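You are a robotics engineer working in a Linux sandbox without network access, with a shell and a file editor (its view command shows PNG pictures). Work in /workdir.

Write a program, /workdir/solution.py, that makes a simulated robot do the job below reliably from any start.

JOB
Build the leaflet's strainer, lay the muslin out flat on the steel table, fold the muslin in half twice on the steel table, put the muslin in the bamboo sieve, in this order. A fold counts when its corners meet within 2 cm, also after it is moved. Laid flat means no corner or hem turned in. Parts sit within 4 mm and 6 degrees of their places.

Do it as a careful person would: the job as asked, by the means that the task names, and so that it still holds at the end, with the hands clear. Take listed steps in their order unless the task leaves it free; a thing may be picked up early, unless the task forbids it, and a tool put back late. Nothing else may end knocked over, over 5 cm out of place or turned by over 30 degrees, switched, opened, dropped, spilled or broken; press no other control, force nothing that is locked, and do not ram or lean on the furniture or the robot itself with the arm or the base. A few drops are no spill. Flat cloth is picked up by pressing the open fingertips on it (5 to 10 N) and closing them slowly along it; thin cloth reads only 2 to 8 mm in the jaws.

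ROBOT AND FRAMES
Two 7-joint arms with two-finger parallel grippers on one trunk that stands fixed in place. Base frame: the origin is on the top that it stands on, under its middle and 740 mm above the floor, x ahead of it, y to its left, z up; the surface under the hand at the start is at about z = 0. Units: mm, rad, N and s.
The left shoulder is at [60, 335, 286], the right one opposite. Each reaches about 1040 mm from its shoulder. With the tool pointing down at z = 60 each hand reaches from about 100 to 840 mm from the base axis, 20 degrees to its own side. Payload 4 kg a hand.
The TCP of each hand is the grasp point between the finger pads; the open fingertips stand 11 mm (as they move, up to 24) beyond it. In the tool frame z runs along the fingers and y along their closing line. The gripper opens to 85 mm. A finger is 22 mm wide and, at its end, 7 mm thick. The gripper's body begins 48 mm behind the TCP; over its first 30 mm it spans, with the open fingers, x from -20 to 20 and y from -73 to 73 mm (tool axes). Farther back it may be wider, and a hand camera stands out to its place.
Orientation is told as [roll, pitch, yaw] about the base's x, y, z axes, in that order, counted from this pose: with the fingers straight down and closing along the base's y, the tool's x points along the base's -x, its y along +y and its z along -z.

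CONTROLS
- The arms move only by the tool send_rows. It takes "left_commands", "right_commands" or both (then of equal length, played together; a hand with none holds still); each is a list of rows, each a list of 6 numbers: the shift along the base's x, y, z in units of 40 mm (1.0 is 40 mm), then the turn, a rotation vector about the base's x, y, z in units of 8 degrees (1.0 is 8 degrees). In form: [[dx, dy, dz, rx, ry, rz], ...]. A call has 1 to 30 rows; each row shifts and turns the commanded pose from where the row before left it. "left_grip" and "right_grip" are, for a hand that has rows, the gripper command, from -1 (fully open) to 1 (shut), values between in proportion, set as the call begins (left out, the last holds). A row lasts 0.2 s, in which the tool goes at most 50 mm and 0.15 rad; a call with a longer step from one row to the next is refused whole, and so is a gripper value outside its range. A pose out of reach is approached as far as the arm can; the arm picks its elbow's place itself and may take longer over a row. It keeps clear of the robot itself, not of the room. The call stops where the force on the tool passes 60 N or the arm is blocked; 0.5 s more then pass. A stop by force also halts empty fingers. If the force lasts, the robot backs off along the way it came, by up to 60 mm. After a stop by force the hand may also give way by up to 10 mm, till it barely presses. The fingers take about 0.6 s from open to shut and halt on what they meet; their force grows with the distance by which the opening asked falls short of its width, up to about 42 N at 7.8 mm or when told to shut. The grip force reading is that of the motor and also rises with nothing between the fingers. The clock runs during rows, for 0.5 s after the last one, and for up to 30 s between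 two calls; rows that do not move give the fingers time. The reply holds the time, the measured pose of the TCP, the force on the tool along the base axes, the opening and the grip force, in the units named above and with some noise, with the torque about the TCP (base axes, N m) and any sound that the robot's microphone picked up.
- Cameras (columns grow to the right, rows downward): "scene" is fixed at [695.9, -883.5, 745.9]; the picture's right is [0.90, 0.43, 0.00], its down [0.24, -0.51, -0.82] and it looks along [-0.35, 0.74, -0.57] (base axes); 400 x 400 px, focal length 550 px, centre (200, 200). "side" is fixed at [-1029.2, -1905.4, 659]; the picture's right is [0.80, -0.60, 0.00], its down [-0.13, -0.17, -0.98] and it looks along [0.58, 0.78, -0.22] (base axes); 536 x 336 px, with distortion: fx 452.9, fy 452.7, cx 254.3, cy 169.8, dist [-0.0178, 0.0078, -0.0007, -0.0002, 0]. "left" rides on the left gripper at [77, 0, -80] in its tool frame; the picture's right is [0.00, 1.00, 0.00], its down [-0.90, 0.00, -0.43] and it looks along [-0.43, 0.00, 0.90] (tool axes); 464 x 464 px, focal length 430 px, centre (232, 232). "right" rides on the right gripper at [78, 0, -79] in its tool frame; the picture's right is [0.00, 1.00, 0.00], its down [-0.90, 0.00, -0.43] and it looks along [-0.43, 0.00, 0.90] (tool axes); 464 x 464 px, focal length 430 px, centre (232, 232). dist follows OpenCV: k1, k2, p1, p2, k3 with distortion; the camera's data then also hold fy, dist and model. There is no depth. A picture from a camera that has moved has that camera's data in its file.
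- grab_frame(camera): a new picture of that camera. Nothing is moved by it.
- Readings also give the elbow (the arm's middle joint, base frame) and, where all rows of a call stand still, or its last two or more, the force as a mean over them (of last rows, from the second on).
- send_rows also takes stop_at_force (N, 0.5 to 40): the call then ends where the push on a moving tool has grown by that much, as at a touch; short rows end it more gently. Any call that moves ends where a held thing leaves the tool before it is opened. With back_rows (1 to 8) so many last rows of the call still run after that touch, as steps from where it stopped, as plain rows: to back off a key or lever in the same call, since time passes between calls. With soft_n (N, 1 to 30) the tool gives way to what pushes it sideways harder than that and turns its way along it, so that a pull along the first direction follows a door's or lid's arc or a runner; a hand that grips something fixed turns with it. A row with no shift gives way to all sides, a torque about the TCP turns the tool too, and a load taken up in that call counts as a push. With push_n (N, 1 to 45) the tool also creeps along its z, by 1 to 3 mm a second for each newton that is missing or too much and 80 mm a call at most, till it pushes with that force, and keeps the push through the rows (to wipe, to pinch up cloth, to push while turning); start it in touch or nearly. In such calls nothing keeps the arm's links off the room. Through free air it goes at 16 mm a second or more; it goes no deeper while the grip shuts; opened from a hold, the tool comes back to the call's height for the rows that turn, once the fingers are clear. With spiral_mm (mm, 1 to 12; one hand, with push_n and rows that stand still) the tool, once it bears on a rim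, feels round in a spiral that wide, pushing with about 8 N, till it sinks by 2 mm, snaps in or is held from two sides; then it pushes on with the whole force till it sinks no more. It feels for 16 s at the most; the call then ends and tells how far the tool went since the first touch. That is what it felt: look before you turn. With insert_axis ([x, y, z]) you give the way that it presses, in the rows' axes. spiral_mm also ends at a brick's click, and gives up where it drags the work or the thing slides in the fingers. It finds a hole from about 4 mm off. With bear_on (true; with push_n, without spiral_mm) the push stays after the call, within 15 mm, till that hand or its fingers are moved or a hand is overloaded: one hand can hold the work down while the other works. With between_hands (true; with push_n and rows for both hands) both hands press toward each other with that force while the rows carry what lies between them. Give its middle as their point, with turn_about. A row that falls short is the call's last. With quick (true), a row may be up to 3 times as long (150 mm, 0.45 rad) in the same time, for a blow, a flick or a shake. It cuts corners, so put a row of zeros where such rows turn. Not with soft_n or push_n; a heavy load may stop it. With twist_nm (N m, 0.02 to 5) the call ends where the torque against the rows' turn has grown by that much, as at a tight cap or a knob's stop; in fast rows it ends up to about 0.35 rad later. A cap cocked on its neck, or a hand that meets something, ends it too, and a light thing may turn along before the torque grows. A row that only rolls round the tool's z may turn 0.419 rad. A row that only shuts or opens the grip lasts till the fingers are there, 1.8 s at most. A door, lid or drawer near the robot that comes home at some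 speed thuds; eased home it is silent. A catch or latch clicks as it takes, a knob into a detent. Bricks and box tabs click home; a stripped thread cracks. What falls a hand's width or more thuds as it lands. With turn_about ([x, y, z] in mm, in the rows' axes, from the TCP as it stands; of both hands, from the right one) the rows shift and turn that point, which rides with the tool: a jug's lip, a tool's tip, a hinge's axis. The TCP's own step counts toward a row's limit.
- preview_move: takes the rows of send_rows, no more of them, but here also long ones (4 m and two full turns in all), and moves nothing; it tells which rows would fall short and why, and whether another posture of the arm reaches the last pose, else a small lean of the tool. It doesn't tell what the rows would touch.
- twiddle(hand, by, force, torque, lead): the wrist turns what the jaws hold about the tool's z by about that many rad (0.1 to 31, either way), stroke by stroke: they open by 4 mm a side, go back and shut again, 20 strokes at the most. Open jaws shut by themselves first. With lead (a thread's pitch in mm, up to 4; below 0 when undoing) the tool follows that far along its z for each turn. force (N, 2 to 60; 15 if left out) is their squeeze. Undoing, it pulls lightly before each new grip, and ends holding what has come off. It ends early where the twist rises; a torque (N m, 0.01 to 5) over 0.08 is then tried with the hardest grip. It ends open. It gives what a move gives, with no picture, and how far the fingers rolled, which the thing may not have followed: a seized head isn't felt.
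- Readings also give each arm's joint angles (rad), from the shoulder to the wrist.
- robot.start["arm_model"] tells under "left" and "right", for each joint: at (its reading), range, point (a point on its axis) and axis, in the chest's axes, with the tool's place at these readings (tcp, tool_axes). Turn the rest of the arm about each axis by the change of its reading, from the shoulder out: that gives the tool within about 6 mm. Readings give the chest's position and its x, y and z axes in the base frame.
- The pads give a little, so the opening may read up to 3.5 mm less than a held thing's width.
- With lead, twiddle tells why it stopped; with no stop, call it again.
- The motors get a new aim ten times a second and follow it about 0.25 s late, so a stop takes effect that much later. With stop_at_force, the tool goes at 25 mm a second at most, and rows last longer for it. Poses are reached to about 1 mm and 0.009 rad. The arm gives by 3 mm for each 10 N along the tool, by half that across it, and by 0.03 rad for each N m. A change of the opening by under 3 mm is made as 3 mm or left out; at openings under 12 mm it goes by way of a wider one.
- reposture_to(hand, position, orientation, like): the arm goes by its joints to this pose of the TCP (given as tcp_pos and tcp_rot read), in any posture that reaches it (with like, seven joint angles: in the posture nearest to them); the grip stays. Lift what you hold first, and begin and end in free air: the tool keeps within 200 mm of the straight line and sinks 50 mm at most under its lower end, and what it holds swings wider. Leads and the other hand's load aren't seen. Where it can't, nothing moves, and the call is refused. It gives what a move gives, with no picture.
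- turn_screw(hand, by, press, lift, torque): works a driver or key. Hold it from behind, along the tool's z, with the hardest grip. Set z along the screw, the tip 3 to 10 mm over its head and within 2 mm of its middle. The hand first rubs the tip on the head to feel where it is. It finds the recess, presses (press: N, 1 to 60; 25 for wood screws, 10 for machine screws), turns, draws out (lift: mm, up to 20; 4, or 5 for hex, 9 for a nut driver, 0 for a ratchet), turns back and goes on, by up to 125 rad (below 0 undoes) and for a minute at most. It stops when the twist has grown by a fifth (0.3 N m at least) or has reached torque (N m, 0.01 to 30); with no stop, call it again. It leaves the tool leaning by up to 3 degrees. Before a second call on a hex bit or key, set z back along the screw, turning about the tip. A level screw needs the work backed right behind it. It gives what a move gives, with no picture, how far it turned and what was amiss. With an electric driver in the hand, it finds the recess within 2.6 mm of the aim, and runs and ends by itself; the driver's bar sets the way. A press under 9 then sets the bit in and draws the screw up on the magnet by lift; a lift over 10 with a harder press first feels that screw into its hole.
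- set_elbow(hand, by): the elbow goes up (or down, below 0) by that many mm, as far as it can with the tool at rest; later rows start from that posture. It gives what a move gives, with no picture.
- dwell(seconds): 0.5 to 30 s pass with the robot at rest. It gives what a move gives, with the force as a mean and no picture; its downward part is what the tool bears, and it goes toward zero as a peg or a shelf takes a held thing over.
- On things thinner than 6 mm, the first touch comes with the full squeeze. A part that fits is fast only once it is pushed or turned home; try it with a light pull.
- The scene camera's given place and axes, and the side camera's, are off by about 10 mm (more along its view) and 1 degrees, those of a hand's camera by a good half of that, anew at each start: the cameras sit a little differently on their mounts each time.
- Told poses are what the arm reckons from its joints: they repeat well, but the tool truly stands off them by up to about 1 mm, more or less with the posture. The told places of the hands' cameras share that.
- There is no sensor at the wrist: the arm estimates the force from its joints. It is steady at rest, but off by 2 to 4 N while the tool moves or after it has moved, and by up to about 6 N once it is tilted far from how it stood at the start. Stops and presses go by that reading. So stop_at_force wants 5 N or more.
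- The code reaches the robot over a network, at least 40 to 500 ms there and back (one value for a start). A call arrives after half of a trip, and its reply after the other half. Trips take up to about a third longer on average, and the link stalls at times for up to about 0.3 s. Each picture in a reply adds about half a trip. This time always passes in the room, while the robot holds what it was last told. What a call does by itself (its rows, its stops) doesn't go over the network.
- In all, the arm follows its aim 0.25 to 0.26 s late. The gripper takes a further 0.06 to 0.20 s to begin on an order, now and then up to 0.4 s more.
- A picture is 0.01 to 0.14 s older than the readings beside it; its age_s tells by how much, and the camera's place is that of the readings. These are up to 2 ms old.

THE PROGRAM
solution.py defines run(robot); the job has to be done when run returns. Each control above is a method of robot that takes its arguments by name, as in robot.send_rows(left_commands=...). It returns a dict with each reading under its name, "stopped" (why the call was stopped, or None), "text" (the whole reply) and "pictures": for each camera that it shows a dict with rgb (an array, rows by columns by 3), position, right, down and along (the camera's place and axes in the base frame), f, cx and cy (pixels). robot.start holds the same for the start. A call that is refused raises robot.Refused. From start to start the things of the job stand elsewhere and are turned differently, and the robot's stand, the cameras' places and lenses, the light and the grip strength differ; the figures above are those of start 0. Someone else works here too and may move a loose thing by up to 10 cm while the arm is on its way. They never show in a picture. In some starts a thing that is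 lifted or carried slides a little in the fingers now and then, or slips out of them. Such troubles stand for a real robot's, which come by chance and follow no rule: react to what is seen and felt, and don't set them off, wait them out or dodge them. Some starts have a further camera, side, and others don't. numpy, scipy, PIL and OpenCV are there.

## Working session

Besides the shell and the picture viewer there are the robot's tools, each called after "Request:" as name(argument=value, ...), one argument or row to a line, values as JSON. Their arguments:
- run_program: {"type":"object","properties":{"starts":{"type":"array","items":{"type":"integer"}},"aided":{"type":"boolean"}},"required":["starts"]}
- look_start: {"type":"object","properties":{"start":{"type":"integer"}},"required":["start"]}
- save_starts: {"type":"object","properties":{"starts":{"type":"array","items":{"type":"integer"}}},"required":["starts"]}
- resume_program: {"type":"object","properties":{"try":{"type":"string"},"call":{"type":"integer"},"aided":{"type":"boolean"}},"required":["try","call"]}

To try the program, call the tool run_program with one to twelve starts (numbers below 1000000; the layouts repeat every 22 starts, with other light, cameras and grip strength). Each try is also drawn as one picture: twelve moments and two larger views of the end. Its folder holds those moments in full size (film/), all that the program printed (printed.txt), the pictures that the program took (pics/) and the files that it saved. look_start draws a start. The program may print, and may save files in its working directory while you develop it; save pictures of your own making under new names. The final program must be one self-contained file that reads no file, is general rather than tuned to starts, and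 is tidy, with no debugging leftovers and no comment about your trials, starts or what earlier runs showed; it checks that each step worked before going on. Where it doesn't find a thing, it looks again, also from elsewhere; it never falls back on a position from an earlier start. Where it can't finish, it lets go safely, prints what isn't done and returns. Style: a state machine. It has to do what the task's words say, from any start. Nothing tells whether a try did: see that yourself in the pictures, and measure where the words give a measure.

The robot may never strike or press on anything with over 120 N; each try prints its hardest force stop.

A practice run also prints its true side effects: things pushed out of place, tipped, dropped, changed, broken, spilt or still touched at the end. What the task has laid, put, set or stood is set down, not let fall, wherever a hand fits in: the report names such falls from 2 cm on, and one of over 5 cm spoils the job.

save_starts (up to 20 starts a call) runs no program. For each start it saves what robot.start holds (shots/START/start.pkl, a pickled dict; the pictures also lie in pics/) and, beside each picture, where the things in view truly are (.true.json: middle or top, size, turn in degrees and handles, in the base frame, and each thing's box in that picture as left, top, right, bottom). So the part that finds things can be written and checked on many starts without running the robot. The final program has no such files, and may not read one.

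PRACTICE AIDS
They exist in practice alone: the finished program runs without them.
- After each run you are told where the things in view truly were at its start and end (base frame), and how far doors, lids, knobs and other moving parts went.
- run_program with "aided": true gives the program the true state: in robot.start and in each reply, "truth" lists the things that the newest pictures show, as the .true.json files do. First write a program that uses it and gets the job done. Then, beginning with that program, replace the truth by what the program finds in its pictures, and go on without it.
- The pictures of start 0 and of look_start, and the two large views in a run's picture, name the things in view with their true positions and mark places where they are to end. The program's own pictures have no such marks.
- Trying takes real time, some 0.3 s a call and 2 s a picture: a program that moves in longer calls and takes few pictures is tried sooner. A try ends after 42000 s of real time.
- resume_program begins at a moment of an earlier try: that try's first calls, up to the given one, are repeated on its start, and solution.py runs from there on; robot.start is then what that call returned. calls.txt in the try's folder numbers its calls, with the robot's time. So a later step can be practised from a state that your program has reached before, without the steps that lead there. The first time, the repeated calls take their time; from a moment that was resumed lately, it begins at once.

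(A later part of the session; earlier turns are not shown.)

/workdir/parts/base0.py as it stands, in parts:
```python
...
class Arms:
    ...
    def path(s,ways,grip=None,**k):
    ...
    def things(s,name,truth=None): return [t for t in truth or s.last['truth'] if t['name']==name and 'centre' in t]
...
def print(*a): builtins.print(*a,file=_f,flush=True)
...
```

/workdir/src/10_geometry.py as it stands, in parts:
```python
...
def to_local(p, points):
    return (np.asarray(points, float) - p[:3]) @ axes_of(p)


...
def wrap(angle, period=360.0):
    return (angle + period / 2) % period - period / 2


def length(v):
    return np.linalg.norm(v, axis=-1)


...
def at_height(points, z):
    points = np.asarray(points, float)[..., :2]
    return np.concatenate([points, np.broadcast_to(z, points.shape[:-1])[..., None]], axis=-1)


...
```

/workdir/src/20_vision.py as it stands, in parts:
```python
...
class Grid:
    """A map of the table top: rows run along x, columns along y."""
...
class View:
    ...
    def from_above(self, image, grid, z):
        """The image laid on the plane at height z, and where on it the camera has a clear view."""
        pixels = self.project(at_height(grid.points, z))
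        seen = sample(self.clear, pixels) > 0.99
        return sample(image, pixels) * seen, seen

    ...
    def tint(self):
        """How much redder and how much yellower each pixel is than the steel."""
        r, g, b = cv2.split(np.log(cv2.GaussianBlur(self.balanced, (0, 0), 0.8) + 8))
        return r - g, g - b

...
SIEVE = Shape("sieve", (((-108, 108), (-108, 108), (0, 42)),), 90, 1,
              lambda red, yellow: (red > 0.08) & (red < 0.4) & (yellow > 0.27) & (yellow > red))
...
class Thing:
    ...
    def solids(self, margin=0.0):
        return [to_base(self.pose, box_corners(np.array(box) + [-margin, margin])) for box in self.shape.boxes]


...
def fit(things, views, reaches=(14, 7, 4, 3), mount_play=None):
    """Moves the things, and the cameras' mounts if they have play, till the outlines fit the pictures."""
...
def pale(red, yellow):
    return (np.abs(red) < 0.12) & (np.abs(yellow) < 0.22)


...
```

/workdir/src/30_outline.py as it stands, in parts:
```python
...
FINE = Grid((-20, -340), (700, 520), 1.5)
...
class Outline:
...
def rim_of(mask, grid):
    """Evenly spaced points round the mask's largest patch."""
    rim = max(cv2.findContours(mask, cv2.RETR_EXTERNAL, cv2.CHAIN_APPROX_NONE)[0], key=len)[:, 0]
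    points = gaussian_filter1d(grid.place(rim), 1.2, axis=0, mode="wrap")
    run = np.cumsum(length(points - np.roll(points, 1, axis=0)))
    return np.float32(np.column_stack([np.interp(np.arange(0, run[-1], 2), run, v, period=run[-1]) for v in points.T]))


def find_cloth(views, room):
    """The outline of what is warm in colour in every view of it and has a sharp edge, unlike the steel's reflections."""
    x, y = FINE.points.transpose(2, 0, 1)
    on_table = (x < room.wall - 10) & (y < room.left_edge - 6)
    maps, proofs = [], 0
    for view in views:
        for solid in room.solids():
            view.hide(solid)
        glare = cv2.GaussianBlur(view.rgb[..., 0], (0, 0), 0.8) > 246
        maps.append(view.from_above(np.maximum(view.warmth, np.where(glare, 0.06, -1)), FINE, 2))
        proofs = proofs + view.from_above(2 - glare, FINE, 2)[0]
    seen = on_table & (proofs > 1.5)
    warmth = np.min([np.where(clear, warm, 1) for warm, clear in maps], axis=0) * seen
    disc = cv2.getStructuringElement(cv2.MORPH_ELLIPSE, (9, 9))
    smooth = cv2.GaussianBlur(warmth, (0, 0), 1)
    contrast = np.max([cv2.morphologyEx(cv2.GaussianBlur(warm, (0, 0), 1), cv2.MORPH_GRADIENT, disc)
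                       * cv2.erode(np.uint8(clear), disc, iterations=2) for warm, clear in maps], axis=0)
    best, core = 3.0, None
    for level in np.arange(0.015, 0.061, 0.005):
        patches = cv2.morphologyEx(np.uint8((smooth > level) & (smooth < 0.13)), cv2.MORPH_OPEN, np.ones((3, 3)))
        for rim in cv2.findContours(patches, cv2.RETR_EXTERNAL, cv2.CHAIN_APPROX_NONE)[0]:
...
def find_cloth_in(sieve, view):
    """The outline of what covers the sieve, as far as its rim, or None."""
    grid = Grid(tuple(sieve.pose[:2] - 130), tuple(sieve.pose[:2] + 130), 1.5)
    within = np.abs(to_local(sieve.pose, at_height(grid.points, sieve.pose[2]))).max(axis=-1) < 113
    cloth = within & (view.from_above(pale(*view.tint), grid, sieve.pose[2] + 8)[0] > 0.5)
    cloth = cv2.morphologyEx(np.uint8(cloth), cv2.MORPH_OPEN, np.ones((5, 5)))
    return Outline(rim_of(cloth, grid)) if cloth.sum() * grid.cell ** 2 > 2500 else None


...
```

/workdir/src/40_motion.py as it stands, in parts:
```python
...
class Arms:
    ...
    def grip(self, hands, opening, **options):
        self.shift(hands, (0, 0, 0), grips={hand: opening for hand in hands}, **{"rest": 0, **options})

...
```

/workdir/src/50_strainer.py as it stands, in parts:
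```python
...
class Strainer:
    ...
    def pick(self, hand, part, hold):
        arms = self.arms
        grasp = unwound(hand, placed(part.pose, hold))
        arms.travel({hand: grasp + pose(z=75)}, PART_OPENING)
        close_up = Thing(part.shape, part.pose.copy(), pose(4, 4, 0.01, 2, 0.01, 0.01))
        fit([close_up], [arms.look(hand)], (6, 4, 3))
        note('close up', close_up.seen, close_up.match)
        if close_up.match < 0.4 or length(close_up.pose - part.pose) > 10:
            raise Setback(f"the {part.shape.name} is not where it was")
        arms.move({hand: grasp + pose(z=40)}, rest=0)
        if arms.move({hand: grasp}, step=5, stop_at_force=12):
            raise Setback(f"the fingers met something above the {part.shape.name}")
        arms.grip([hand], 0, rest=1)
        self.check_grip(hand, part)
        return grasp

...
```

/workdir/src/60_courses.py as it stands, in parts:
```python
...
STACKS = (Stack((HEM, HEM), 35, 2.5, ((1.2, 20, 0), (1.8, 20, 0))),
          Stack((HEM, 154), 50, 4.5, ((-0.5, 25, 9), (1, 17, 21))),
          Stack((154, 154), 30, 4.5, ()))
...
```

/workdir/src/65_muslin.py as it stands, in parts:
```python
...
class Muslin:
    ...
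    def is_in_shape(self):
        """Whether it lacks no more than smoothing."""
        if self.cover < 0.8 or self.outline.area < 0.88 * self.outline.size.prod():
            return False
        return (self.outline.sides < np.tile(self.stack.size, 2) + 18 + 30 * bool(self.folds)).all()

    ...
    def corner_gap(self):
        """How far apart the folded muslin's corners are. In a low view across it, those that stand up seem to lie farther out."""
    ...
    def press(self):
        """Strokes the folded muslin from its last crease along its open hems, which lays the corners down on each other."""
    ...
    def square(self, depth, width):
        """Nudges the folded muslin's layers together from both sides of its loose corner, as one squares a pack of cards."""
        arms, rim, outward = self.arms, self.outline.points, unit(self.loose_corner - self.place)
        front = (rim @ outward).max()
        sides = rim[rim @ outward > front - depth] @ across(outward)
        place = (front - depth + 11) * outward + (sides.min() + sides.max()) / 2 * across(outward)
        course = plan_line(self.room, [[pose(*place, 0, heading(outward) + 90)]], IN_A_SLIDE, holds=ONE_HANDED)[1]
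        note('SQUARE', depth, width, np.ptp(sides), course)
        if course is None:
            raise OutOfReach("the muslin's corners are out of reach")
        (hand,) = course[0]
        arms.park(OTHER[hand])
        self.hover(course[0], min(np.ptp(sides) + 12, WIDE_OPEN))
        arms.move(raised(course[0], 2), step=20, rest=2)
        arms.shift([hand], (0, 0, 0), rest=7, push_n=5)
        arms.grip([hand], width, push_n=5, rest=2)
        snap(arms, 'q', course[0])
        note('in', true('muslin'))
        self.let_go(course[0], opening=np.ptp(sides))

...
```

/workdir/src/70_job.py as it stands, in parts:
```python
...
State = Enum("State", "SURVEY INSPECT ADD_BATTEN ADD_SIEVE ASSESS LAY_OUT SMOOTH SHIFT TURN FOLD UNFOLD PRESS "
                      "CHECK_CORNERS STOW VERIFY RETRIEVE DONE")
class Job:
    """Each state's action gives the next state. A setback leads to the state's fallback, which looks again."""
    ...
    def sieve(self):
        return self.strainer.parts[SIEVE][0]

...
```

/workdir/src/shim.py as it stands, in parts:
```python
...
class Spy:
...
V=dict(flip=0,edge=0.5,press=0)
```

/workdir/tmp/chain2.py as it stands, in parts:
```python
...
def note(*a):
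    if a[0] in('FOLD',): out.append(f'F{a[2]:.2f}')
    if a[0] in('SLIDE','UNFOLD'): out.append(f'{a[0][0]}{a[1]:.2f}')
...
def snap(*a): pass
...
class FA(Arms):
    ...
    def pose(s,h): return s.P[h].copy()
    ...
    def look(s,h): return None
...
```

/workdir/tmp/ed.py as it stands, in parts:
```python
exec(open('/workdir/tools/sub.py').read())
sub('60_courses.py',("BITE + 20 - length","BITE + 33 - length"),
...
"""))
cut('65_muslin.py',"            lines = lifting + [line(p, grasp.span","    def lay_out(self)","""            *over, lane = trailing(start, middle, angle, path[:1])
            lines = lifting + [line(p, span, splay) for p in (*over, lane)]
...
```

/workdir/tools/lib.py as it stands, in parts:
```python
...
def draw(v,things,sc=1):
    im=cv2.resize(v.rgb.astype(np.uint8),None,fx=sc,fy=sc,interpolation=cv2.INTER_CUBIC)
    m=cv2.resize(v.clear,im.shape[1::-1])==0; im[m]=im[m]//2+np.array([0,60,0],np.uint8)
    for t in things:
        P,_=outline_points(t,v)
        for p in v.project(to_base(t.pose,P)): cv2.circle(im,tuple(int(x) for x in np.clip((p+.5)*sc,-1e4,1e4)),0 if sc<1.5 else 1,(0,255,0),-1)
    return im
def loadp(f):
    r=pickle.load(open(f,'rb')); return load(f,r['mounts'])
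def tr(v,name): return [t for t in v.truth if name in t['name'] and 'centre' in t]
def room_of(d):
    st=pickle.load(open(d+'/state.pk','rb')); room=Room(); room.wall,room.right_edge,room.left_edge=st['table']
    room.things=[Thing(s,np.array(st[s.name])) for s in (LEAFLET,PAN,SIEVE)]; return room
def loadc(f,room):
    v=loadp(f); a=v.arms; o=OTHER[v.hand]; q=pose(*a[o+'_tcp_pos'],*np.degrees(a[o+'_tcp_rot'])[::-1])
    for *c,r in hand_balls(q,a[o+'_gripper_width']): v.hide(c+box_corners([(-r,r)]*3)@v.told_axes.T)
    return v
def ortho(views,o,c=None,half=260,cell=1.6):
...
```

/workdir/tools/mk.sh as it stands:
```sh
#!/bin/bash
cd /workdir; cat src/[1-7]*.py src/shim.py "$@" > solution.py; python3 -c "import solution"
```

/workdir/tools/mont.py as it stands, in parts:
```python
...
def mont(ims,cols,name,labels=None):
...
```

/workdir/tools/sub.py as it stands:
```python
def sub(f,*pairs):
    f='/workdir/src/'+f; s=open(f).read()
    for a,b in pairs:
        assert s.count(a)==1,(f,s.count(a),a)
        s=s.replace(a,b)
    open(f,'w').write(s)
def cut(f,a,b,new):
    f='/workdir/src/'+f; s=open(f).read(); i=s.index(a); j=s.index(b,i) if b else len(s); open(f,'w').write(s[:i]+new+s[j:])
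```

View /workdir/tmp/v.png

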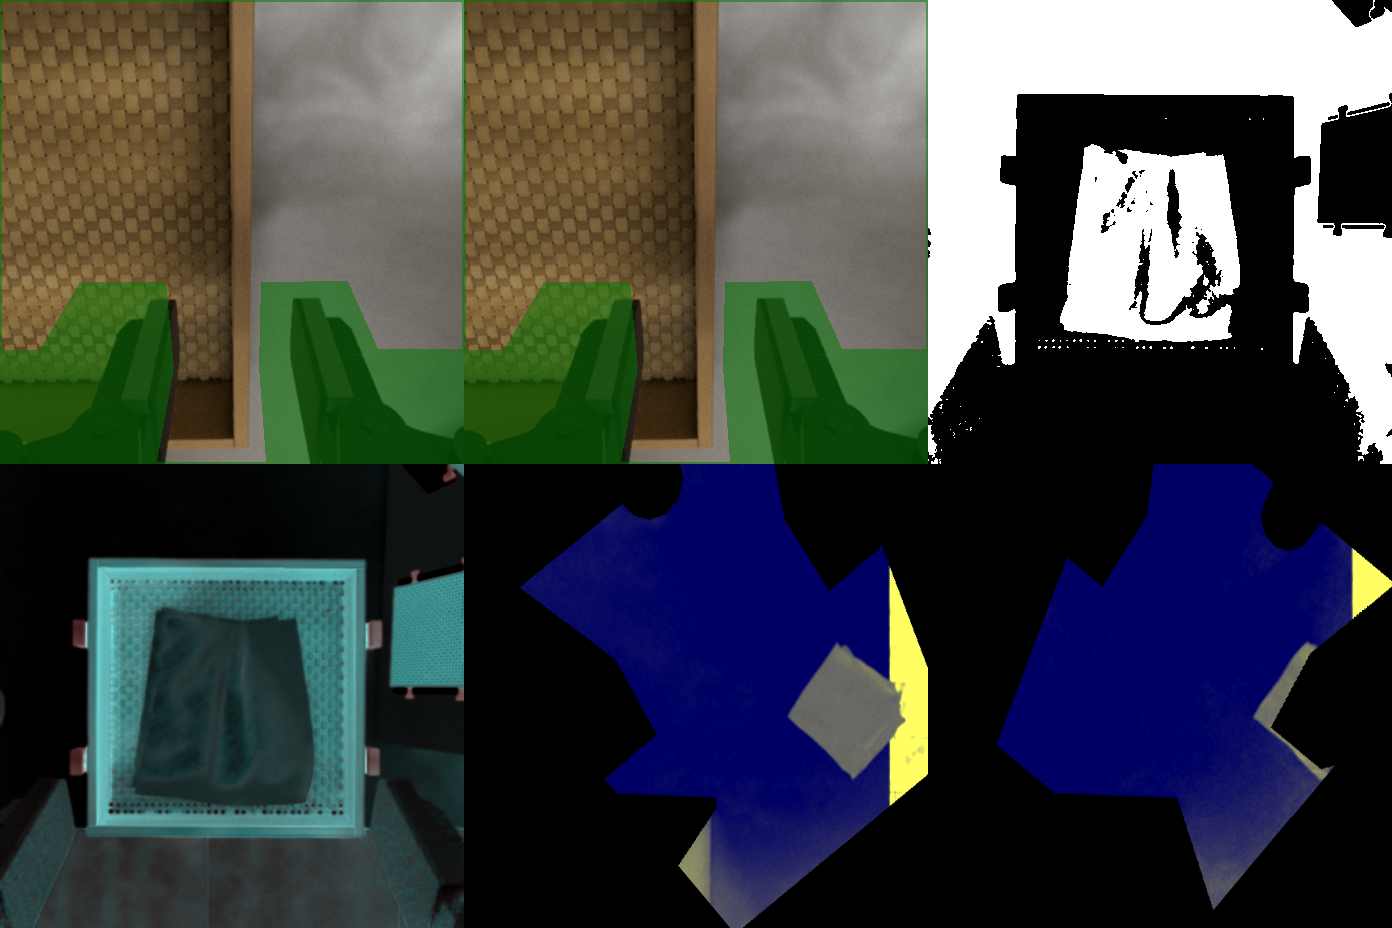

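```bash
cd /workdir && sed -n 215,321p src/20_vision.py; cat > tmp/d1.py <<'E'
exec(open('tools/lib.py').read())
v=loadp('runs/098_start229/p097.pkl'); t=tr(v,'bamboo')[0]; print(t)
u=loadp('runs/098_start229/p095.pkl')
S=Thing(SIEVE,pose(*t['centre'][:2],0,t['yaw'])); fit([S],[u]); print(S.pose,S.match, v.mount); S.play=pose(4,4,.01,2,.01,.01); a=draw(v,[S]); fit([S],[v],(6,4,3)); print(S.pose,S.seen,S.match); b=draw(v,[S])
c=np.uint8(np.clip(np.dstack([v.warmth*1000]*3),0,255))
room=room_of('runs/098_start227'); vs=[loadc(f'runs/098_start227/p{n}.pkl',room) for n in (416,417,419,420)]
o=find_cloth(vs,room); print(o and (o.area,o.middle))
e=[ortho(vs[k:k+1],o,c=np.array([380,100]),half=370) for k in (1,2,3)]
mont([a,b,c]+[cv2.resize(x,(464,464)) for x in e],3,'tmp/v.png')
E
python3 tmp/d1.py
```

```text
    """Moves the things, and the cameras' mounts if they have play, till the outlines fit the pictures."""
    mounts = {id(view.mount): view.mount for view in views if mount_play is not None}
    unknowns = [thing.pose for thing in things] + list(mounts.values())
    first = np.array(unknowns)
    play = np.array([thing.play for thing in things] + [mount_play for _ in mounts])

    def misfit(change, edges, reach):
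        values = first + change.reshape(-1, 6) * play
        mount_of = dict(zip(mounts, values[len(things):]))
        errors = np.concatenate([
            ((view.project(to_base(values[k], points), mount_of.get(id(view.mount))) - found) * normals).sum(axis=1)
            for k, view, (points, normals, found, _, _) in edges])
        return np.concatenate([errors / (1 + (4 * errors / reach) ** 2) ** 0.35, 2 * change])

    for reach in reaches:
        edges = [(k, view, find_edges(thing, view, reach)) for k, thing in enumerate(things) for view in views]
        change = least_squares(misfit, ((unknowns - first) / play).ravel(), args=(edges, reach),
                               x_scale="jac", max_nfev=12).x
        for unknown, value in zip(unknowns, first + change.reshape(-1, 6) * play):
            unknown[:] = value
    for thing in things:
        seen, hit = np.sum([find_edges(thing, view, 3)[3:] for view in views], axis=0)
        thing.seen, thing.match = seen, hit / (seen + 1e-9)


def candidates(shape, views, z=0.0, count=3):
    """The likeliest places, by colour and size, of a part that stands at height z."""
    votes, seen = np.zeros((2,) + ROOM.points.shape[:2], np.float32)
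    for view in views:
        colour, clear = view.from_above(shape.coloured(*view.tint), ROOM, z + shape.boxes[0][2][1])
        votes += (2 * colour - 1) * clear
        seen += clear
    votes /= np.maximum(seen, 1)
    half = np.array([shape.size[0], np.ptp(shape.boxes[0][1])]) / 2
    offsets = Grid((-180, -180), (181, 181), ROOM.cell).points
    yaws, scores = np.arange(0, shape.period, 3.0), []
    for yaw in yaws:
        beyond = (np.abs(offsets @ axes_of(pose(yaw=yaw))[:2, :2]) - half).max(axis=-1)
        inside, rim = (beyond < 0) & (beyond > -30), (beyond > 5) & (beyond < 20)
        scores.append(cv2.filter2D(votes, -1, (inside / inside.sum() - rim / rim.sum()) / 2,
                                   borderType=cv2.BORDER_CONSTANT))
    best, turn, things = np.max(scores, axis=0), np.argmax(scores, axis=0), []
    while len(things) < count and best.max() > 0.35:
        cell = np.unravel_index(best.argmax(), best.shape)
        things.append(Thing(shape, pose(*ROOM.points[cell], z, yaws[turn[cell]])))
        local = to_local(things[-1].pose, at_height(ROOM.points, z))[..., :2]
        best[(np.abs(local) < half * [1.5, 1] + 14).all(axis=-1)] = 0
    return things


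def find(shape, views, z=0.0, play=ON_A_TOP):
    """All parts of this shape that the views show standing at height z."""
    things = []
    for thing in candidates(shape, views, z):
        thing.play = play
        fit([thing], views)
        if thing.found and all(length((thing.pose - other.pose)[:2]) > 15 for other in things):
            things.append(thing)
    return things


# ---------------------------------------------------------------- the room

def pale(red, yellow):
    return (np.abs(red) < 0.12) & (np.abs(yellow) < 0.22)


# Rows across the leaflet's lower drawings: how far up its face, from where to where, and the colour.
LEAFLET_PRINT = (
    (10, -200, 200, pale), (22, -148, -52, SIEVE.coloured), (25, 110, 200, pale), (44, 85, 148, PAN.coloured),
    (70, -205, -162, pale), (70, -148, -52, SIEVE.coloured), (70, -40, 30, pale), (70, 70, 135, SIEVE.coloured),
    (90, 42, 162, SIEVE.coloured), (90, 170, 205, pale), (114, -148, -52, SIEVE.coloured),
    (114, 65, 130, SIEVE.coloured), (134, 10, 200, pale))


def mapped(views, coloured, z=0.0):
    """For each place at height z, the share of the views of it that show this colour."""
    maps = [view.from_above(coloured(*view.tint), ROOM, z) for view in views]
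    return sum(colour for colour, _ in maps) / np.maximum(sum(np.float32(seen) for _, seen in maps), 1)


def find_leaflet(views):
    """The leaflet, by its drawings."""
    maps = [mapped(views, coloured, up * np.cos(np.radians(LEAFLET_LEAN))) for up, _, _, coloured in LEAFLET_PRINT]
    offsets = Grid((-240, -240), (241, 241), ROOM.cell)
    best, leaflet = 0.7 * len(maps), None
    for yaw in np.arange(-30, 30.1, 1.5):
        face, score = pose(yaw=yaw, pitch=LEAFLET_LEAN), 0.0
        for colour, (up, start, end, _) in zip(maps, LEAFLET_PRINT):
            a, b = np.round(offsets.pixel(to_base(face, [[0, start, up], [0, end, up]]))).astype(int)
            row = cv2.line(np.zeros(offsets.points.shape[:2], np.float32), a, b, 1.0)
            score = score + cv2.filter2D(colour, -1, row / row.sum(), borderType=cv2.BORDER_CONSTANT)
        score = cv2.GaussianBlur(score, (0, 0), 1)
        if score.max() > best:
            face[:2] = ROOM.points[np.unravel_index(score.argmax(), score.shape)]
            best, leaflet = score.max(), Thing(LEAFLET, face)
    return leaflet


def find_table(views, leaflet):
    """The steel top's far edge (x), and its right and its left edge (y). It mirrors the wall, but reaches past the leaflet."""
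    for view in views:
        view.hide(leaflet.solids(8)[0])
    steel = mapped(views, lambda red, yellow: (np.abs(red) < 0.07) & (np.abs(yellow) < 0.24)) > 0.4
    steel = cv2.morphologyEx(steel.astype(np.uint8), cv2.MORPH_OPEN, np.ones((6, 6), np.uint8))
    xs, ys = ROOM.points[steel.sum(axis=1) > 25, 0, 0], ROOM.points[0, steel.sum(axis=0) > 70, 1]
    return (max(*xs, leaflet.pose[0] + LEAFLET_DEPTH), ys.min(), ys.max()) if len(xs) and len(ys) else None
{'name': 'bamboo sieve', 'centre': [284.0, 208.0, 21.0], 'size': [216.0, 216.0, 42.0], 'yaw': 72.0, 'tilt': 0, 'foot_top_z': [0.0, 42.0]}
[284.8 211.2   0.   72.    0.   -0. ] 0.946768059799737 [ 6.3 -0.9  3.6  0.4 -0.6  0.2]
[286.1 214.2   0.   71.5   0.   -0. ] 0.28343949044585987 0.20224719029768967
(5347.440608115459, array([ 392.3, -113.5]))
```

View /workdir/tmp/v.png

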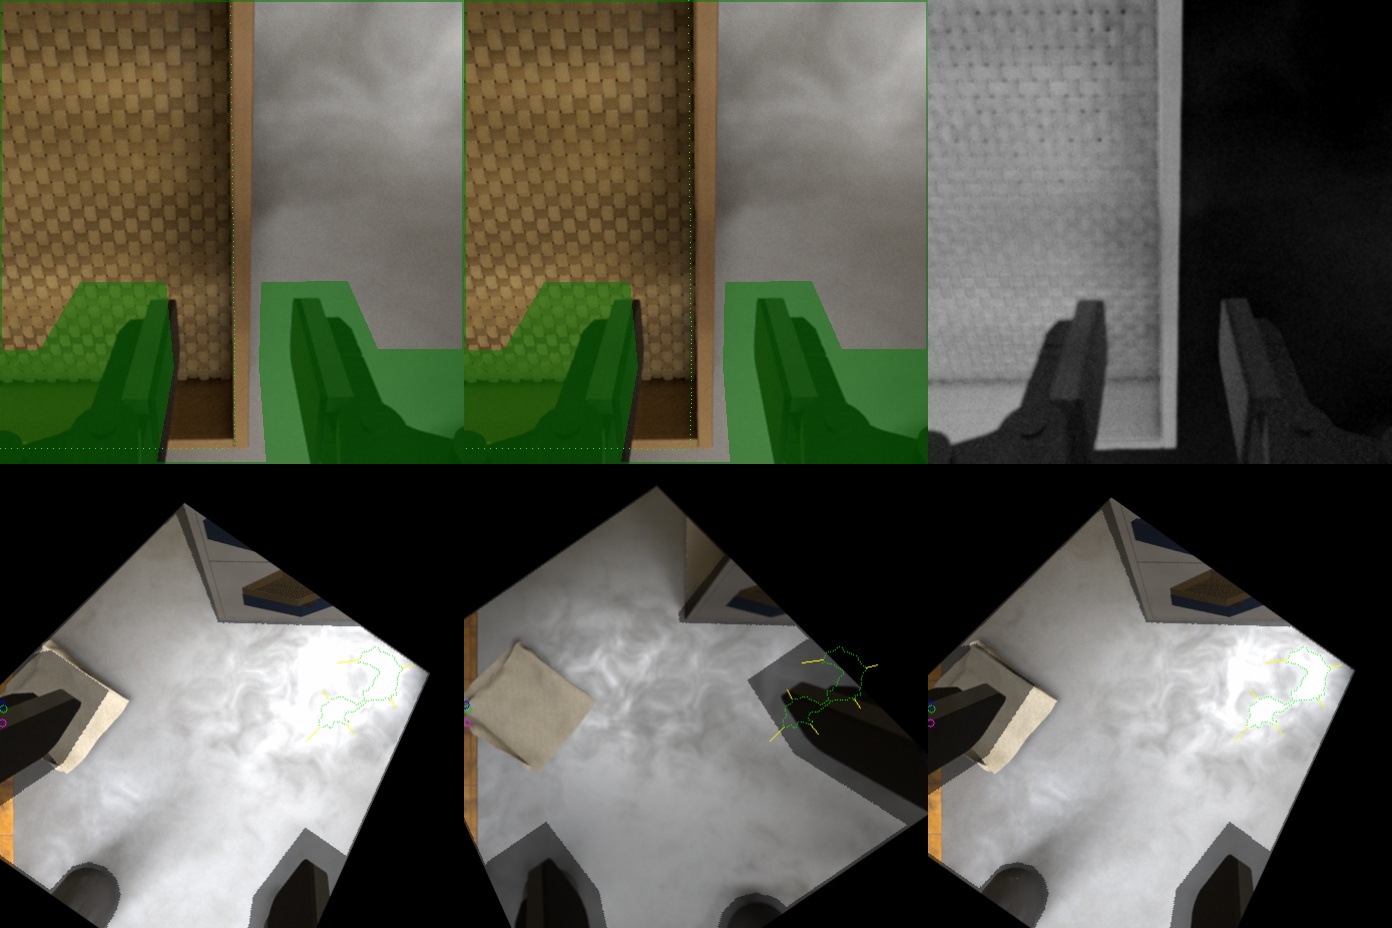

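```bash
cd /workdir && cp -r src tmp/src_098 && cat > tmp/e.py <<'E'
exec(open('/workdir/tools/sub.py').read())
sub('50_strainer.py',("pose(4, 4, 0.01, 2, 0.01, 0.01))\n        fit([close_up], [arms.look(hand)], (6, 4, 3))","pose(6, 6, 0.01, 2, 0.01, 0.01))\n        fit([close_up], [arms.look(hand)])"))
sub('30_outline.py',("    for view in views:\n        for solid in room.solids():","    for k, view in enumerate(views):\n        for solid in room.solids():"),
("        proofs = proofs + view.from_above(2 - glare, FINE, 2)[0]\n    seen = on_table & (proofs > 1.5)\n    warmth = np.min([np.where(clear, warm, 1) for warm, clear in maps], axis=0) * seen",
"        from_elsewhere = all(length(view.told_place - other.told_place) > 120 for other in views[:k])\n        proofs = proofs + view.from_above(np.where(glare, from_elsewhere, 2), FINE, 2)[0]\n    seen = proofs > 1.5\n    warmth = np.min([np.where(clear, warm, 1) for warm, clear in maps], axis=0) * (seen & on_table)"))
E
python3 tmp/e.py; cat > tmp/d2.py <<'E'
exec(open('tools/lib.py').read())
import re,os
rows=[];ims=[]
for lg in sorted(glob.glob('runs/0[7-9]*/log.txt')):
    d=os.path.dirname(lg)
    for l in open(lg):
        m=re.match(r'\[(\d+) .*\] END',l)
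        if m and os.path.exists(d+'/state.pk') and os.path.exists(f'{d}/p{int(m[1]):03d}.pkl'):
            v=loadp(f'{d}/p{int(m[1]):03d}.pkl'); s=room_of(d).things[2]
            g=Grid(tuple(s.pose[:2]-130),tuple(s.pose[:2]+130),1.5)
            r=np.abs(to_local(s.pose,at_height(g.points,s.pose[2]))).max(axis=-1)
            y=v.from_above(v.tint[1],g,s.pose[2]+8)[0]
            out=[]
            for th in (.22,.3,.36,.42):
                c=cv2.morphologyEx(np.uint8((r<113)&(y<th)),cv2.MORPH_OPEN,np.ones((5,5)))
                if c.sum()>1000:
                    o=Outline(rim_of(c,g)); 
                    try: e=o.extremes; ex=(length(np.roll(e,-1,0)-e)-np.tile(STACKS[2].size,2)).max()
                    except Exception: ex=99
                    out.append('%.2f %3.0f %3.0f'%(o.area/np.prod(STACKS[2].size),ex,np.abs(to_local(s.pose,at_height(o.points,s.pose[2]))).max()))
            print(d[5:],np.round(np.percentile(y[r<45],[50,98]),2).tolist()[1:],'rim %.2f'%np.median(y[(r>104)&(r<116)]),' | '.join(out),l.strip()[-26:])
E
python3 tmp/d2.py | sed 's/\(\.[0-9][0-9]\)[0-9]*/\1/g' | tail -50
```

```text
095_start193 [0.16] rim 0.45 1.00   6  89 | 1.07  22  99 | 1.22  44 100 | 1.51  46 101 5, [2, 6, 8, 14, 14, 15])]
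095_start194 [0.44] rim 0.47 0.27  13 100 | 1.09  47 101 104, 209, 237, 260, 268])]
095_start194 [0.14] rim 0.43 1.05   9  91 | 1.18  30 100 | 1.38  46 100 | 1.62  53 113 5, [1, 4, 5, 16, 19, 20])]
095_start195 [0.14] rim 0.45 1.06   6  82 | 1.15  26  99 | 1.35  46 100 | 1.55  46 101 , [7, 8, 13, 13, 13, 16])]
095_start197 [0.13] rim 0.46 1.07  11  84 | 1.19  32  99 | 1.45  45 100 | 1.67  58 112  [2, 12, 13, 14, 17, 18])]
095_start198 [0.13] rim 0.47 0.97   8  88 | 1.09  20  97 | 1.39  45 100 | 1.64  47 101 3, [7, 7, 9, 13, 18, 18])]
095_start208 [0.13] rim 0.47 0.96  21  93 | 1.05  31  99 | 1.36  46 100 | 1.55  46 102  [8, 15, 16, 25, 25, 27])]
095_start208 [0.44] rim 0.52 0.34  21 100 | 1.13  48 101 8, 69, 71, 96, 161, 163])]
095_start208 [0.43] rim 0.52 0.43 -17 100 | 1.18  47 101  89, 262, 264, 284, 285])]
095_start208 [0.44] rim 0.52 0.35 -41 100 | 1.12 110 101  89, 262, 264, 284, 285])]
095_start208 [0.43] rim 0.51 0.53  58 100 | 1.22  47 101  89, 262, 264, 284, 285])]
095_start208 [0.44] rim 0.52 0.34 -54 100 | 1.15  47 100  89, 262, 264, 284, 285])]
095_start208 [0.43] rim 0.51 0.60  34 100 | 1.21  47 101  89, 262, 264, 284, 285])]
095_start208 [0.43] rim 0.51 0.61  75 100 | 1.24  47 113  89, 262, 264, 284, 285])]
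095_start208 [0.43] rim 0.51 0.57 -12 100 | 1.22  47 101  89, 262, 264, 284, 285])]
095_start208 [0.43] rim 0.52 0.53  30 100 | 1.21  47 101  89, 262, 264, 284, 285])]
095_start208 [0.43] rim 0.52 0.53  45 100 | 1.20  47 100  89, 262, 264, 284, 285])]
095_start208 [0.43] rim 0.51 0.61  68 100 | 1.19  47 101  89, 262, 264, 284, 285])]
095_start208 [0.44] rim 0.52 0.39  -6 100 | 1.16  46 100  89, 262, 264, 284, 285])]
095_start208 [0.43] rim 0.51 0.50  28 100 | 1.22  47 101  89, 262, 264, 284, 285])]
095_start208 [0.43] rim 0.51 0.52  25 100 | 1.21  47 101  89, 262, 264, 284, 285])]
095_start208 [0.43] rim 0.52 0.57  78 100 | 1.22  47 101  89, 262, 264, 284, 285])]
095_start208 [0.43] rim 0.51 0.54  45 100 | 1.19  46 100  89, 262, 264, 284, 285])]
095_start208 [0.43] rim 0.51 0.59  78 100 | 1.21  46 100  89, 262, 264, 284, 285])]
095_start208 [0.43] rim 0.51 0.53  27 100 | 1.22  47 101  89, 262, 264, 284, 285])]
095_start208 [0.43] rim 0.52 0.59 -44 100 | 1.18  46 100  89, 262, 264, 284, 285])]
097_start214 [0.14] rim 0.41 1.04   8  85 | 1.17  44  99 | 1.39  44  99 | 1.63  46 101 5, [6, 8, 9, 11, 14, 16])]
097_start215 [0.14] rim 0.43 1.11  15  97 | 1.21  44  99 | 1.35  46 101 | 1.58  47 108  [4, 13, 14, 14, 16, 25])]
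097_start215 [0.44] rim 0.47 0.10 -63  99 | 0.99  26 101 , 26, 40, 129, 153, 167])]
097_start215 [0.14] rim 0.43 0.98  13  88 | 1.06  29  94 | 1.36  44 100 | 1.60  46 102 [11, 11, 12, 15, 22, 23])]
097_start219 [0.14] rim 0.44 1.06   5  86 | 1.16  31 100 | 1.41  46 100 | 1.61  45 100 , [5, 7, 10, 13, 14, 16])]
097_start220 [0.14] rim 0.45 1.04   5  94 | 1.13  20  98 | 1.32  45 100 | 1.56  47 101 25, [2, 5, 6, 7, 10, 10])]
097_start221 [0.15] rim 0.49 0.93   6 102 | 0.99  12 102 | 1.17  44 102 | 1.41  50 108 3, [2, 4, 5, 14, 16, 17])]
097_start222 [0.14] rim 0.48 1.07   9  87 | 1.21  44 100 | 1.37  45 100 | 1.55  45 100 .26, [4, 8, 8, 9, 9, 14])]
097_start223 [0.44] rim 0.44 0.35  -7 101 | 1.16  53 106 , [3, 7, 12, 14, 15, 16])]
097_start223 [0.44] rim 0.44 0.34  45 102 | 1.16  53 106 , [3, 7, 12, 14, 14, 15])]
097_start223 [0.14] rim 0.41 1.08  14  94 | 1.21  45 100 | 1.41  47 104 | 1.70  53 112 7, [1, 7, 9, 10, 11, 12])]
097_start224 [0.13] rim 0.46 1.10  13  97 | 1.26  39 100 | 1.45  47 101 | 1.66  47 101  [7, 13, 13, 14, 18, 22])]
097_start225 [0.16] rim 0.49 1.00  13 100 | 1.11  30 100 | 1.17  32 101 | 1.32  40 103 , [8, 9, 10, 14, 15, 22])]
098_start226 [0.15] rim 0.47 1.05   6  87 | 1.16  24  94 | 1.37  44 100 | 1.58  46 100 26, [4, 5, 8, 9, 12, 17])]
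098_start227 [0.43] rim 0.49 0.26 -67  99 | 1.11  45 100 [12, 22, 28, 31, 39, 51])]
098_start228 [0.15] rim 0.40 1.04  11  98 | 1.07  17  98 | 1.22  44  99 | 1.62  58 113 , [6, 8, 10, 12, 17, 18])]
098_start230 [0.13] rim 0.46 1.08  11  95 | 1.11  14  97 | 1.22  36 101 | 1.50  44 101 , [6, 6, 10, 10, 12, 14])]
098_start231 [0.22] rim 0.50 0.93   7  93 | 1.00  25 100 | 1.09  44 100 | 1.26  47 101 3, [3, 8, 9, 12, 12, 14])]
098_start232 [0.15] rim 0.43 1.00  12 100 | 1.09  29 101 | 1.29  46 101 | 1.54  51 109  [9, 12, 14, 14, 14, 17])]
098_start233 [0.13] rim 0.45 1.07   8  89 | 1.23  33  99 | 1.51  47 101 | 1.64  47 101 , [3, 4, 10, 11, 11, 11])]
098_start234 [0.14] rim 0.46 1.06   8  90 | 1.11  22  94 | 1.39  45 100 | 1.63  46 101 , [4, 9, 10, 11, 14, 15])]
098_start235 [0.13] rim 0.44 1.04  10  90 | 1.20  44 100 | 1.38  45 100 | 1.60  48 103 , [5, 6, 10, 16, 19, 21])]
098_start236 [0.14] rim 0.44 1.11  16  98 | 1.20  26 100 | 1.50  45 100 | 1.66  46 103 , [3, 8, 10, 20, 22, 30])]
098_start237 [0.14] rim 0.42 0.97   5  99 | 1.02  15 100 | 1.34  45 102 | 1.59  54 109 0.24, [3, 5, 5, 6, 9, 9])]
```

```bash
cd /workdir && cat > tmp/e.py <<'E'
exec(open('/workdir/tools/sub.py').read())
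sub('30_outline.py',("    cloth = within & (view.from_above(pale(*view.tint), grid, sieve.pose[2] + 8)[0] > 0.5)",
"    red, yellow = view.tint\n    cloth = within & (view.from_above((red < 0.18) & (yellow < 0.22), grid, sieve.pose[2] + 8)[0] > 0.5)"))
E
python3 tmp/e.py; cat > tmp/sq.py <<'E'
import sys,re,glob,numpy as np,ast,itertools
for d in sorted(sum([glob.glob('runs/'+a+'*') for a in sys.argv[1:]],[])):
    st=None; out=[]
    for l in open(d+'/log.txt'):
        m=re.search(r'STATE (\w+)',l)
        if m and m[1]!='ASSESS': st=m[1]
        if 'VAR' in l: var=l.split('VAR')[1].strip()
        m=re.search(r'LOOK \d+ ([\d.]+) \[.*?\] \[.*?\] \[(.*?)\] \[\((\[\[.*?\]\])',l)
        if m and .2<float(m[1])<.33 and st[:2] in('FO','SQ','PR'):
            c=np.array(m[2].split(),float); C=np.array(ast.literal_eval(m[3]),float); u=C[:,:2].mean(0)-c; u/=np.hypot(*u); w=np.array([-u[1],u[0]])
            if st=='FOLD': o=np.argsort(C[:,2]); u0,w0,m0=u,w,C[:,:2].mean(0)
            C=C[o]; D=C[:,:2]-m0
            out.append('   %-6s %2.0f  r%s t%s z%s'%(st,max(np.linalg.norm(a-b) for a,b in itertools.combinations(C,2)),*[' '.join('%3.0f'%x for x in v) for v in (D@u0,D@w0,C[:,2])]))
    if out: print(d[5:],var); print('\n'.join(out))
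E
python3 tmp/sq.py 098
```

```text
098_start226 {'d': 16}
   FOLD   12  r -1   1   1  -1 t -0   1   3  -4 z 10  12  15  21
   SQ6    13  r -3  -0   2   0 t  3   3   5  -1 z  8  10  13  20
   SQ16   16  r -2  -0   0  -2 t  8   8  11   4 z  5  13  15  21
   SQ26   16  r -4  -2  -2  -4 t 15  17  17  11 z  7  12  19  22
   PRESS  12  r  0   2   2   0 t 15  18  20  18 z  1   4   5  13
098_start227 {'d': 16}
   FOLD   44  r 19  -2  -4 -12 t-12  -7  21  -1 z  4   8  21  24
   SQ6    44  r 18  -1  -4 -13 t-13  -8  21  -2 z  5   9  21  24
   SQ16   44  r 17  -1  -5 -13 t-13  -8  21  -2 z  5   9  21  24
   SQ26   45  r 15  -1  -7 -13 t-12  -7  21  -1 z  4  12  24  26
   PRESS  43  r 21   1   0  -1 t-15  -9  22  -2 z  5   7  14  17
098_start228 {'d': 16}
   FOLD   25  r -3  -3   3   3 t -6   2  15 -11 z  1   1   4   4
   SQ6    21  r -3  -3   3  -1 t -6   1  11 -10 z  1   5   7  10
   SQ16   21  r -3  -6   2  -1 t -2   5  13  -7 z  1   4   9  10
   SQ26   15  r -4  -6  -0  -3 t  5  10  14   1 z  1   8  12  10
   PRESS  19  r -1  -1   5   2 t  9  15  23   5 z  1   2   9   6
098_start230 {'d': 26}
   FOLD   24  r  6   0  -6  -0 t 11  -1  -4  -6 z  1   2   9  17
   SQ6    23  r  6   1  -5   0 t 13   3   1  -1 z  1   1   8  18
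   SQ16   23  r  7   1  -4   1 t 15   5   2   1 z  1   2   8  19
   SQ26   22  r  5   2  -2   2 t 18   8   7   4 z  1   1   8  18
   PRESS  15  r 11   7   5   8 t 19   9   9  16 z  1   1   4  14
098_start231 {'d': 26}
   FOLD   17  r  3  -1   6  -8 t -0   4   2  -6 z  1   2  10  14
   SQ6    18  r  3  -1   5  -8 t -0   3   3  -6 z  1   2  12  15
   SQ16   16  r  3   0   6  -8 t  1   4   5  -3 z  2   2  12  14
   SQ26   16  r  4   3   7  -6 t  5   9   9   1 z  3   4  13  13
   PRESS  11  r 10   9  13   3 t  8  10  12   9 z  3   2  10  11
098_start232 {'d': 26}
   FOLD   22  r -2   3  -4   3 t 14  -8  -1  -5 z  1   3   7  12
   SQ6    22  r -3   2  -7   1 t  9  -7  -2  -5 z  1   8   8  17
   SQ16   23  r -0   6  -2   4 t  8  -7  -6  -8 z  1   4   8  17
   SQ26   23  r  5   8   1   6 t  9   0  -3  -5 z  3  10  11  21
   PRESS  20  r 16  15   8  14 t 13   1   2  -3 z  1   2   6  14
098_start233 {'d': 26}
   FOLD   21  r -5   2   1   2 t  8   3 -10  -1 z  1   3   9  10
   SQ6    17  r -5   2  -0   2 t  6   3  -8  -3 z  1   2   9  10
   SQ16   16  r -5   0  -1   1 t  4   1  -9  -5 z  1   4  10  11
   SQ26   15  r -5  -0  -1  -0 t  2   0  -9  -5 z  1   2  10  10
   PRESS  11  r -0   4   2   6 t  6   5   0   1 z  1   3  10   9
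098_start234 {'d': 26}
   FOLD   24  r -3   4  -1   0 t-13  -2   8   6 z  1   6  12  13
   SQ6    21  r -3   3  -0  -0 t-14  -3   3   1 z  1   6  12  13
   SQ16   18  r -3   3  -0   0 t-16  -4  -4  -4 z  1   8  13  14
   SQ26   20  r -2   3  -0  -1 t-19  -8  -6  -7 z  2   9  16  18
   PRESS  17  r  2   8   4   5 t-13  -2  -3   2 z  1   2  11   9
098_start235 {'d': 26}
   FOLD   24  r-10   7   3   1 t  9  -7  -3   2 z  6   7  11  15
   SQ6    24  r-10   6   3  -0 t  8 -10  -6  -2 z  6   8  13  16
   SQ16   24  r-10   6   2   1 t  5 -13  -8  -4 z  7   8  15  17
   SQ26   21  r-10   3   2   1 t  5 -12  -8  -5 z  8  10  15  17
   PRESS  21  r -5  10   9   7 t  9  -5  -3   1 z  5  10  13  14
098_start236 {'d': 26}
   FOLD   30  r -0  -3  -2   5 t 11 -19  10  -3 z  2   8  13  14
   SQ6    30  r -0  -4  -2   5 t 11 -18  10  -2 z  3  11  14  15
   SQ16   30  r -0  -4  -1   5 t 11 -18   9  -2 z  4  12  13  15
   SQ26   28  r -1  -4   1   6 t  9 -18   5  -4 z  4  11  11  12
   PRESS  30  r  5   1   8  13 t 12 -17   8   4 z  1   6   3   5
098_start237 {'d': 16}
   FOLD   17  r  0  -4  -1   5 t  4 -10   2   3 z  1   4   6   9
   SQ6    12  r  1  -4  -1  -1 t  5  -5   3   3 z  3   6   8  15
   SQ16   13  r  2  -3  -1  -1 t  4  -4   2   4 z  3   7   8  16
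   SQ26   11  r  2  -2   1   2 t  5  -0   6   5 z  5   8  10  16
   PRESS   8  r  6   5   6   9 t 12   9  12  12 z  2   8   8  10
```

```bash
cd /workdir && cat > tmp/e.py <<'E'
exec(open('/workdir/tools/sub.py').read())
sub('65_muslin.py',("""        arms.grip([hand], width, push_n=5, rest=2)
        snap(arms, 'q', course[0])""","""        for opening in (width + 8, width + 24, width):
            arms.grip([hand], opening, push_n=5, rest=1)
        snap(arms, 'q', course[0])"""))
E
python3 tmp/e.py; cat > tmp/r_x.py <<'E'
def run(robot):
  try:
    k=int(np.sum(robot.start['pictures']['scene']['rgb'][::50,::50]))
    var=dict(d=((16,6),(22,6),(22,14))[k%3]); V.update(var); note('VAR',var)
    job=Job(Spy(robot)); a,f,n=job.states[State.ASSESS]; done=[]
    def assess():
        s=a(); M=job.muslin
        if done: return State.DONE
        if M.folds==2:
            done.append(1); d=V['d']
            for over in (1,2):
                V['snap']=1; note('STATE SQ%d'%over); M.square(*d); a(); V['snap']=0
                note('STATE PRESS'); M.press(); a(); M.corner_gap()
            return State.STOW
        if M.folds==1 and s is State.UNFOLD and M.is_in_shape(): note('FORCED'); return State.TURN if abs(wrap(M.facing - 180)) > 20 else State.FOLD
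        if M.folds==0 and M.is_in_shape() and (s is State.LAY_OUT and M.cover>.9 or time.time()-_T0>1500): return State.FOLD
        if s is State.UNFOLD or time.time()-_T0>(1600 if M.folds==0 else 2400): return State.DONE
        return s
    job.states[State.RETRIEVE]=(lambda:State.DONE,None,1)
    job.states[State.ASSESS]=(assess,f,70); job.run()
  except Exception as e: note(traceback.format_exc()); print('EXC',e)
E
tools/mk.sh tmp/r_x.py
```

```text
(no output)
```

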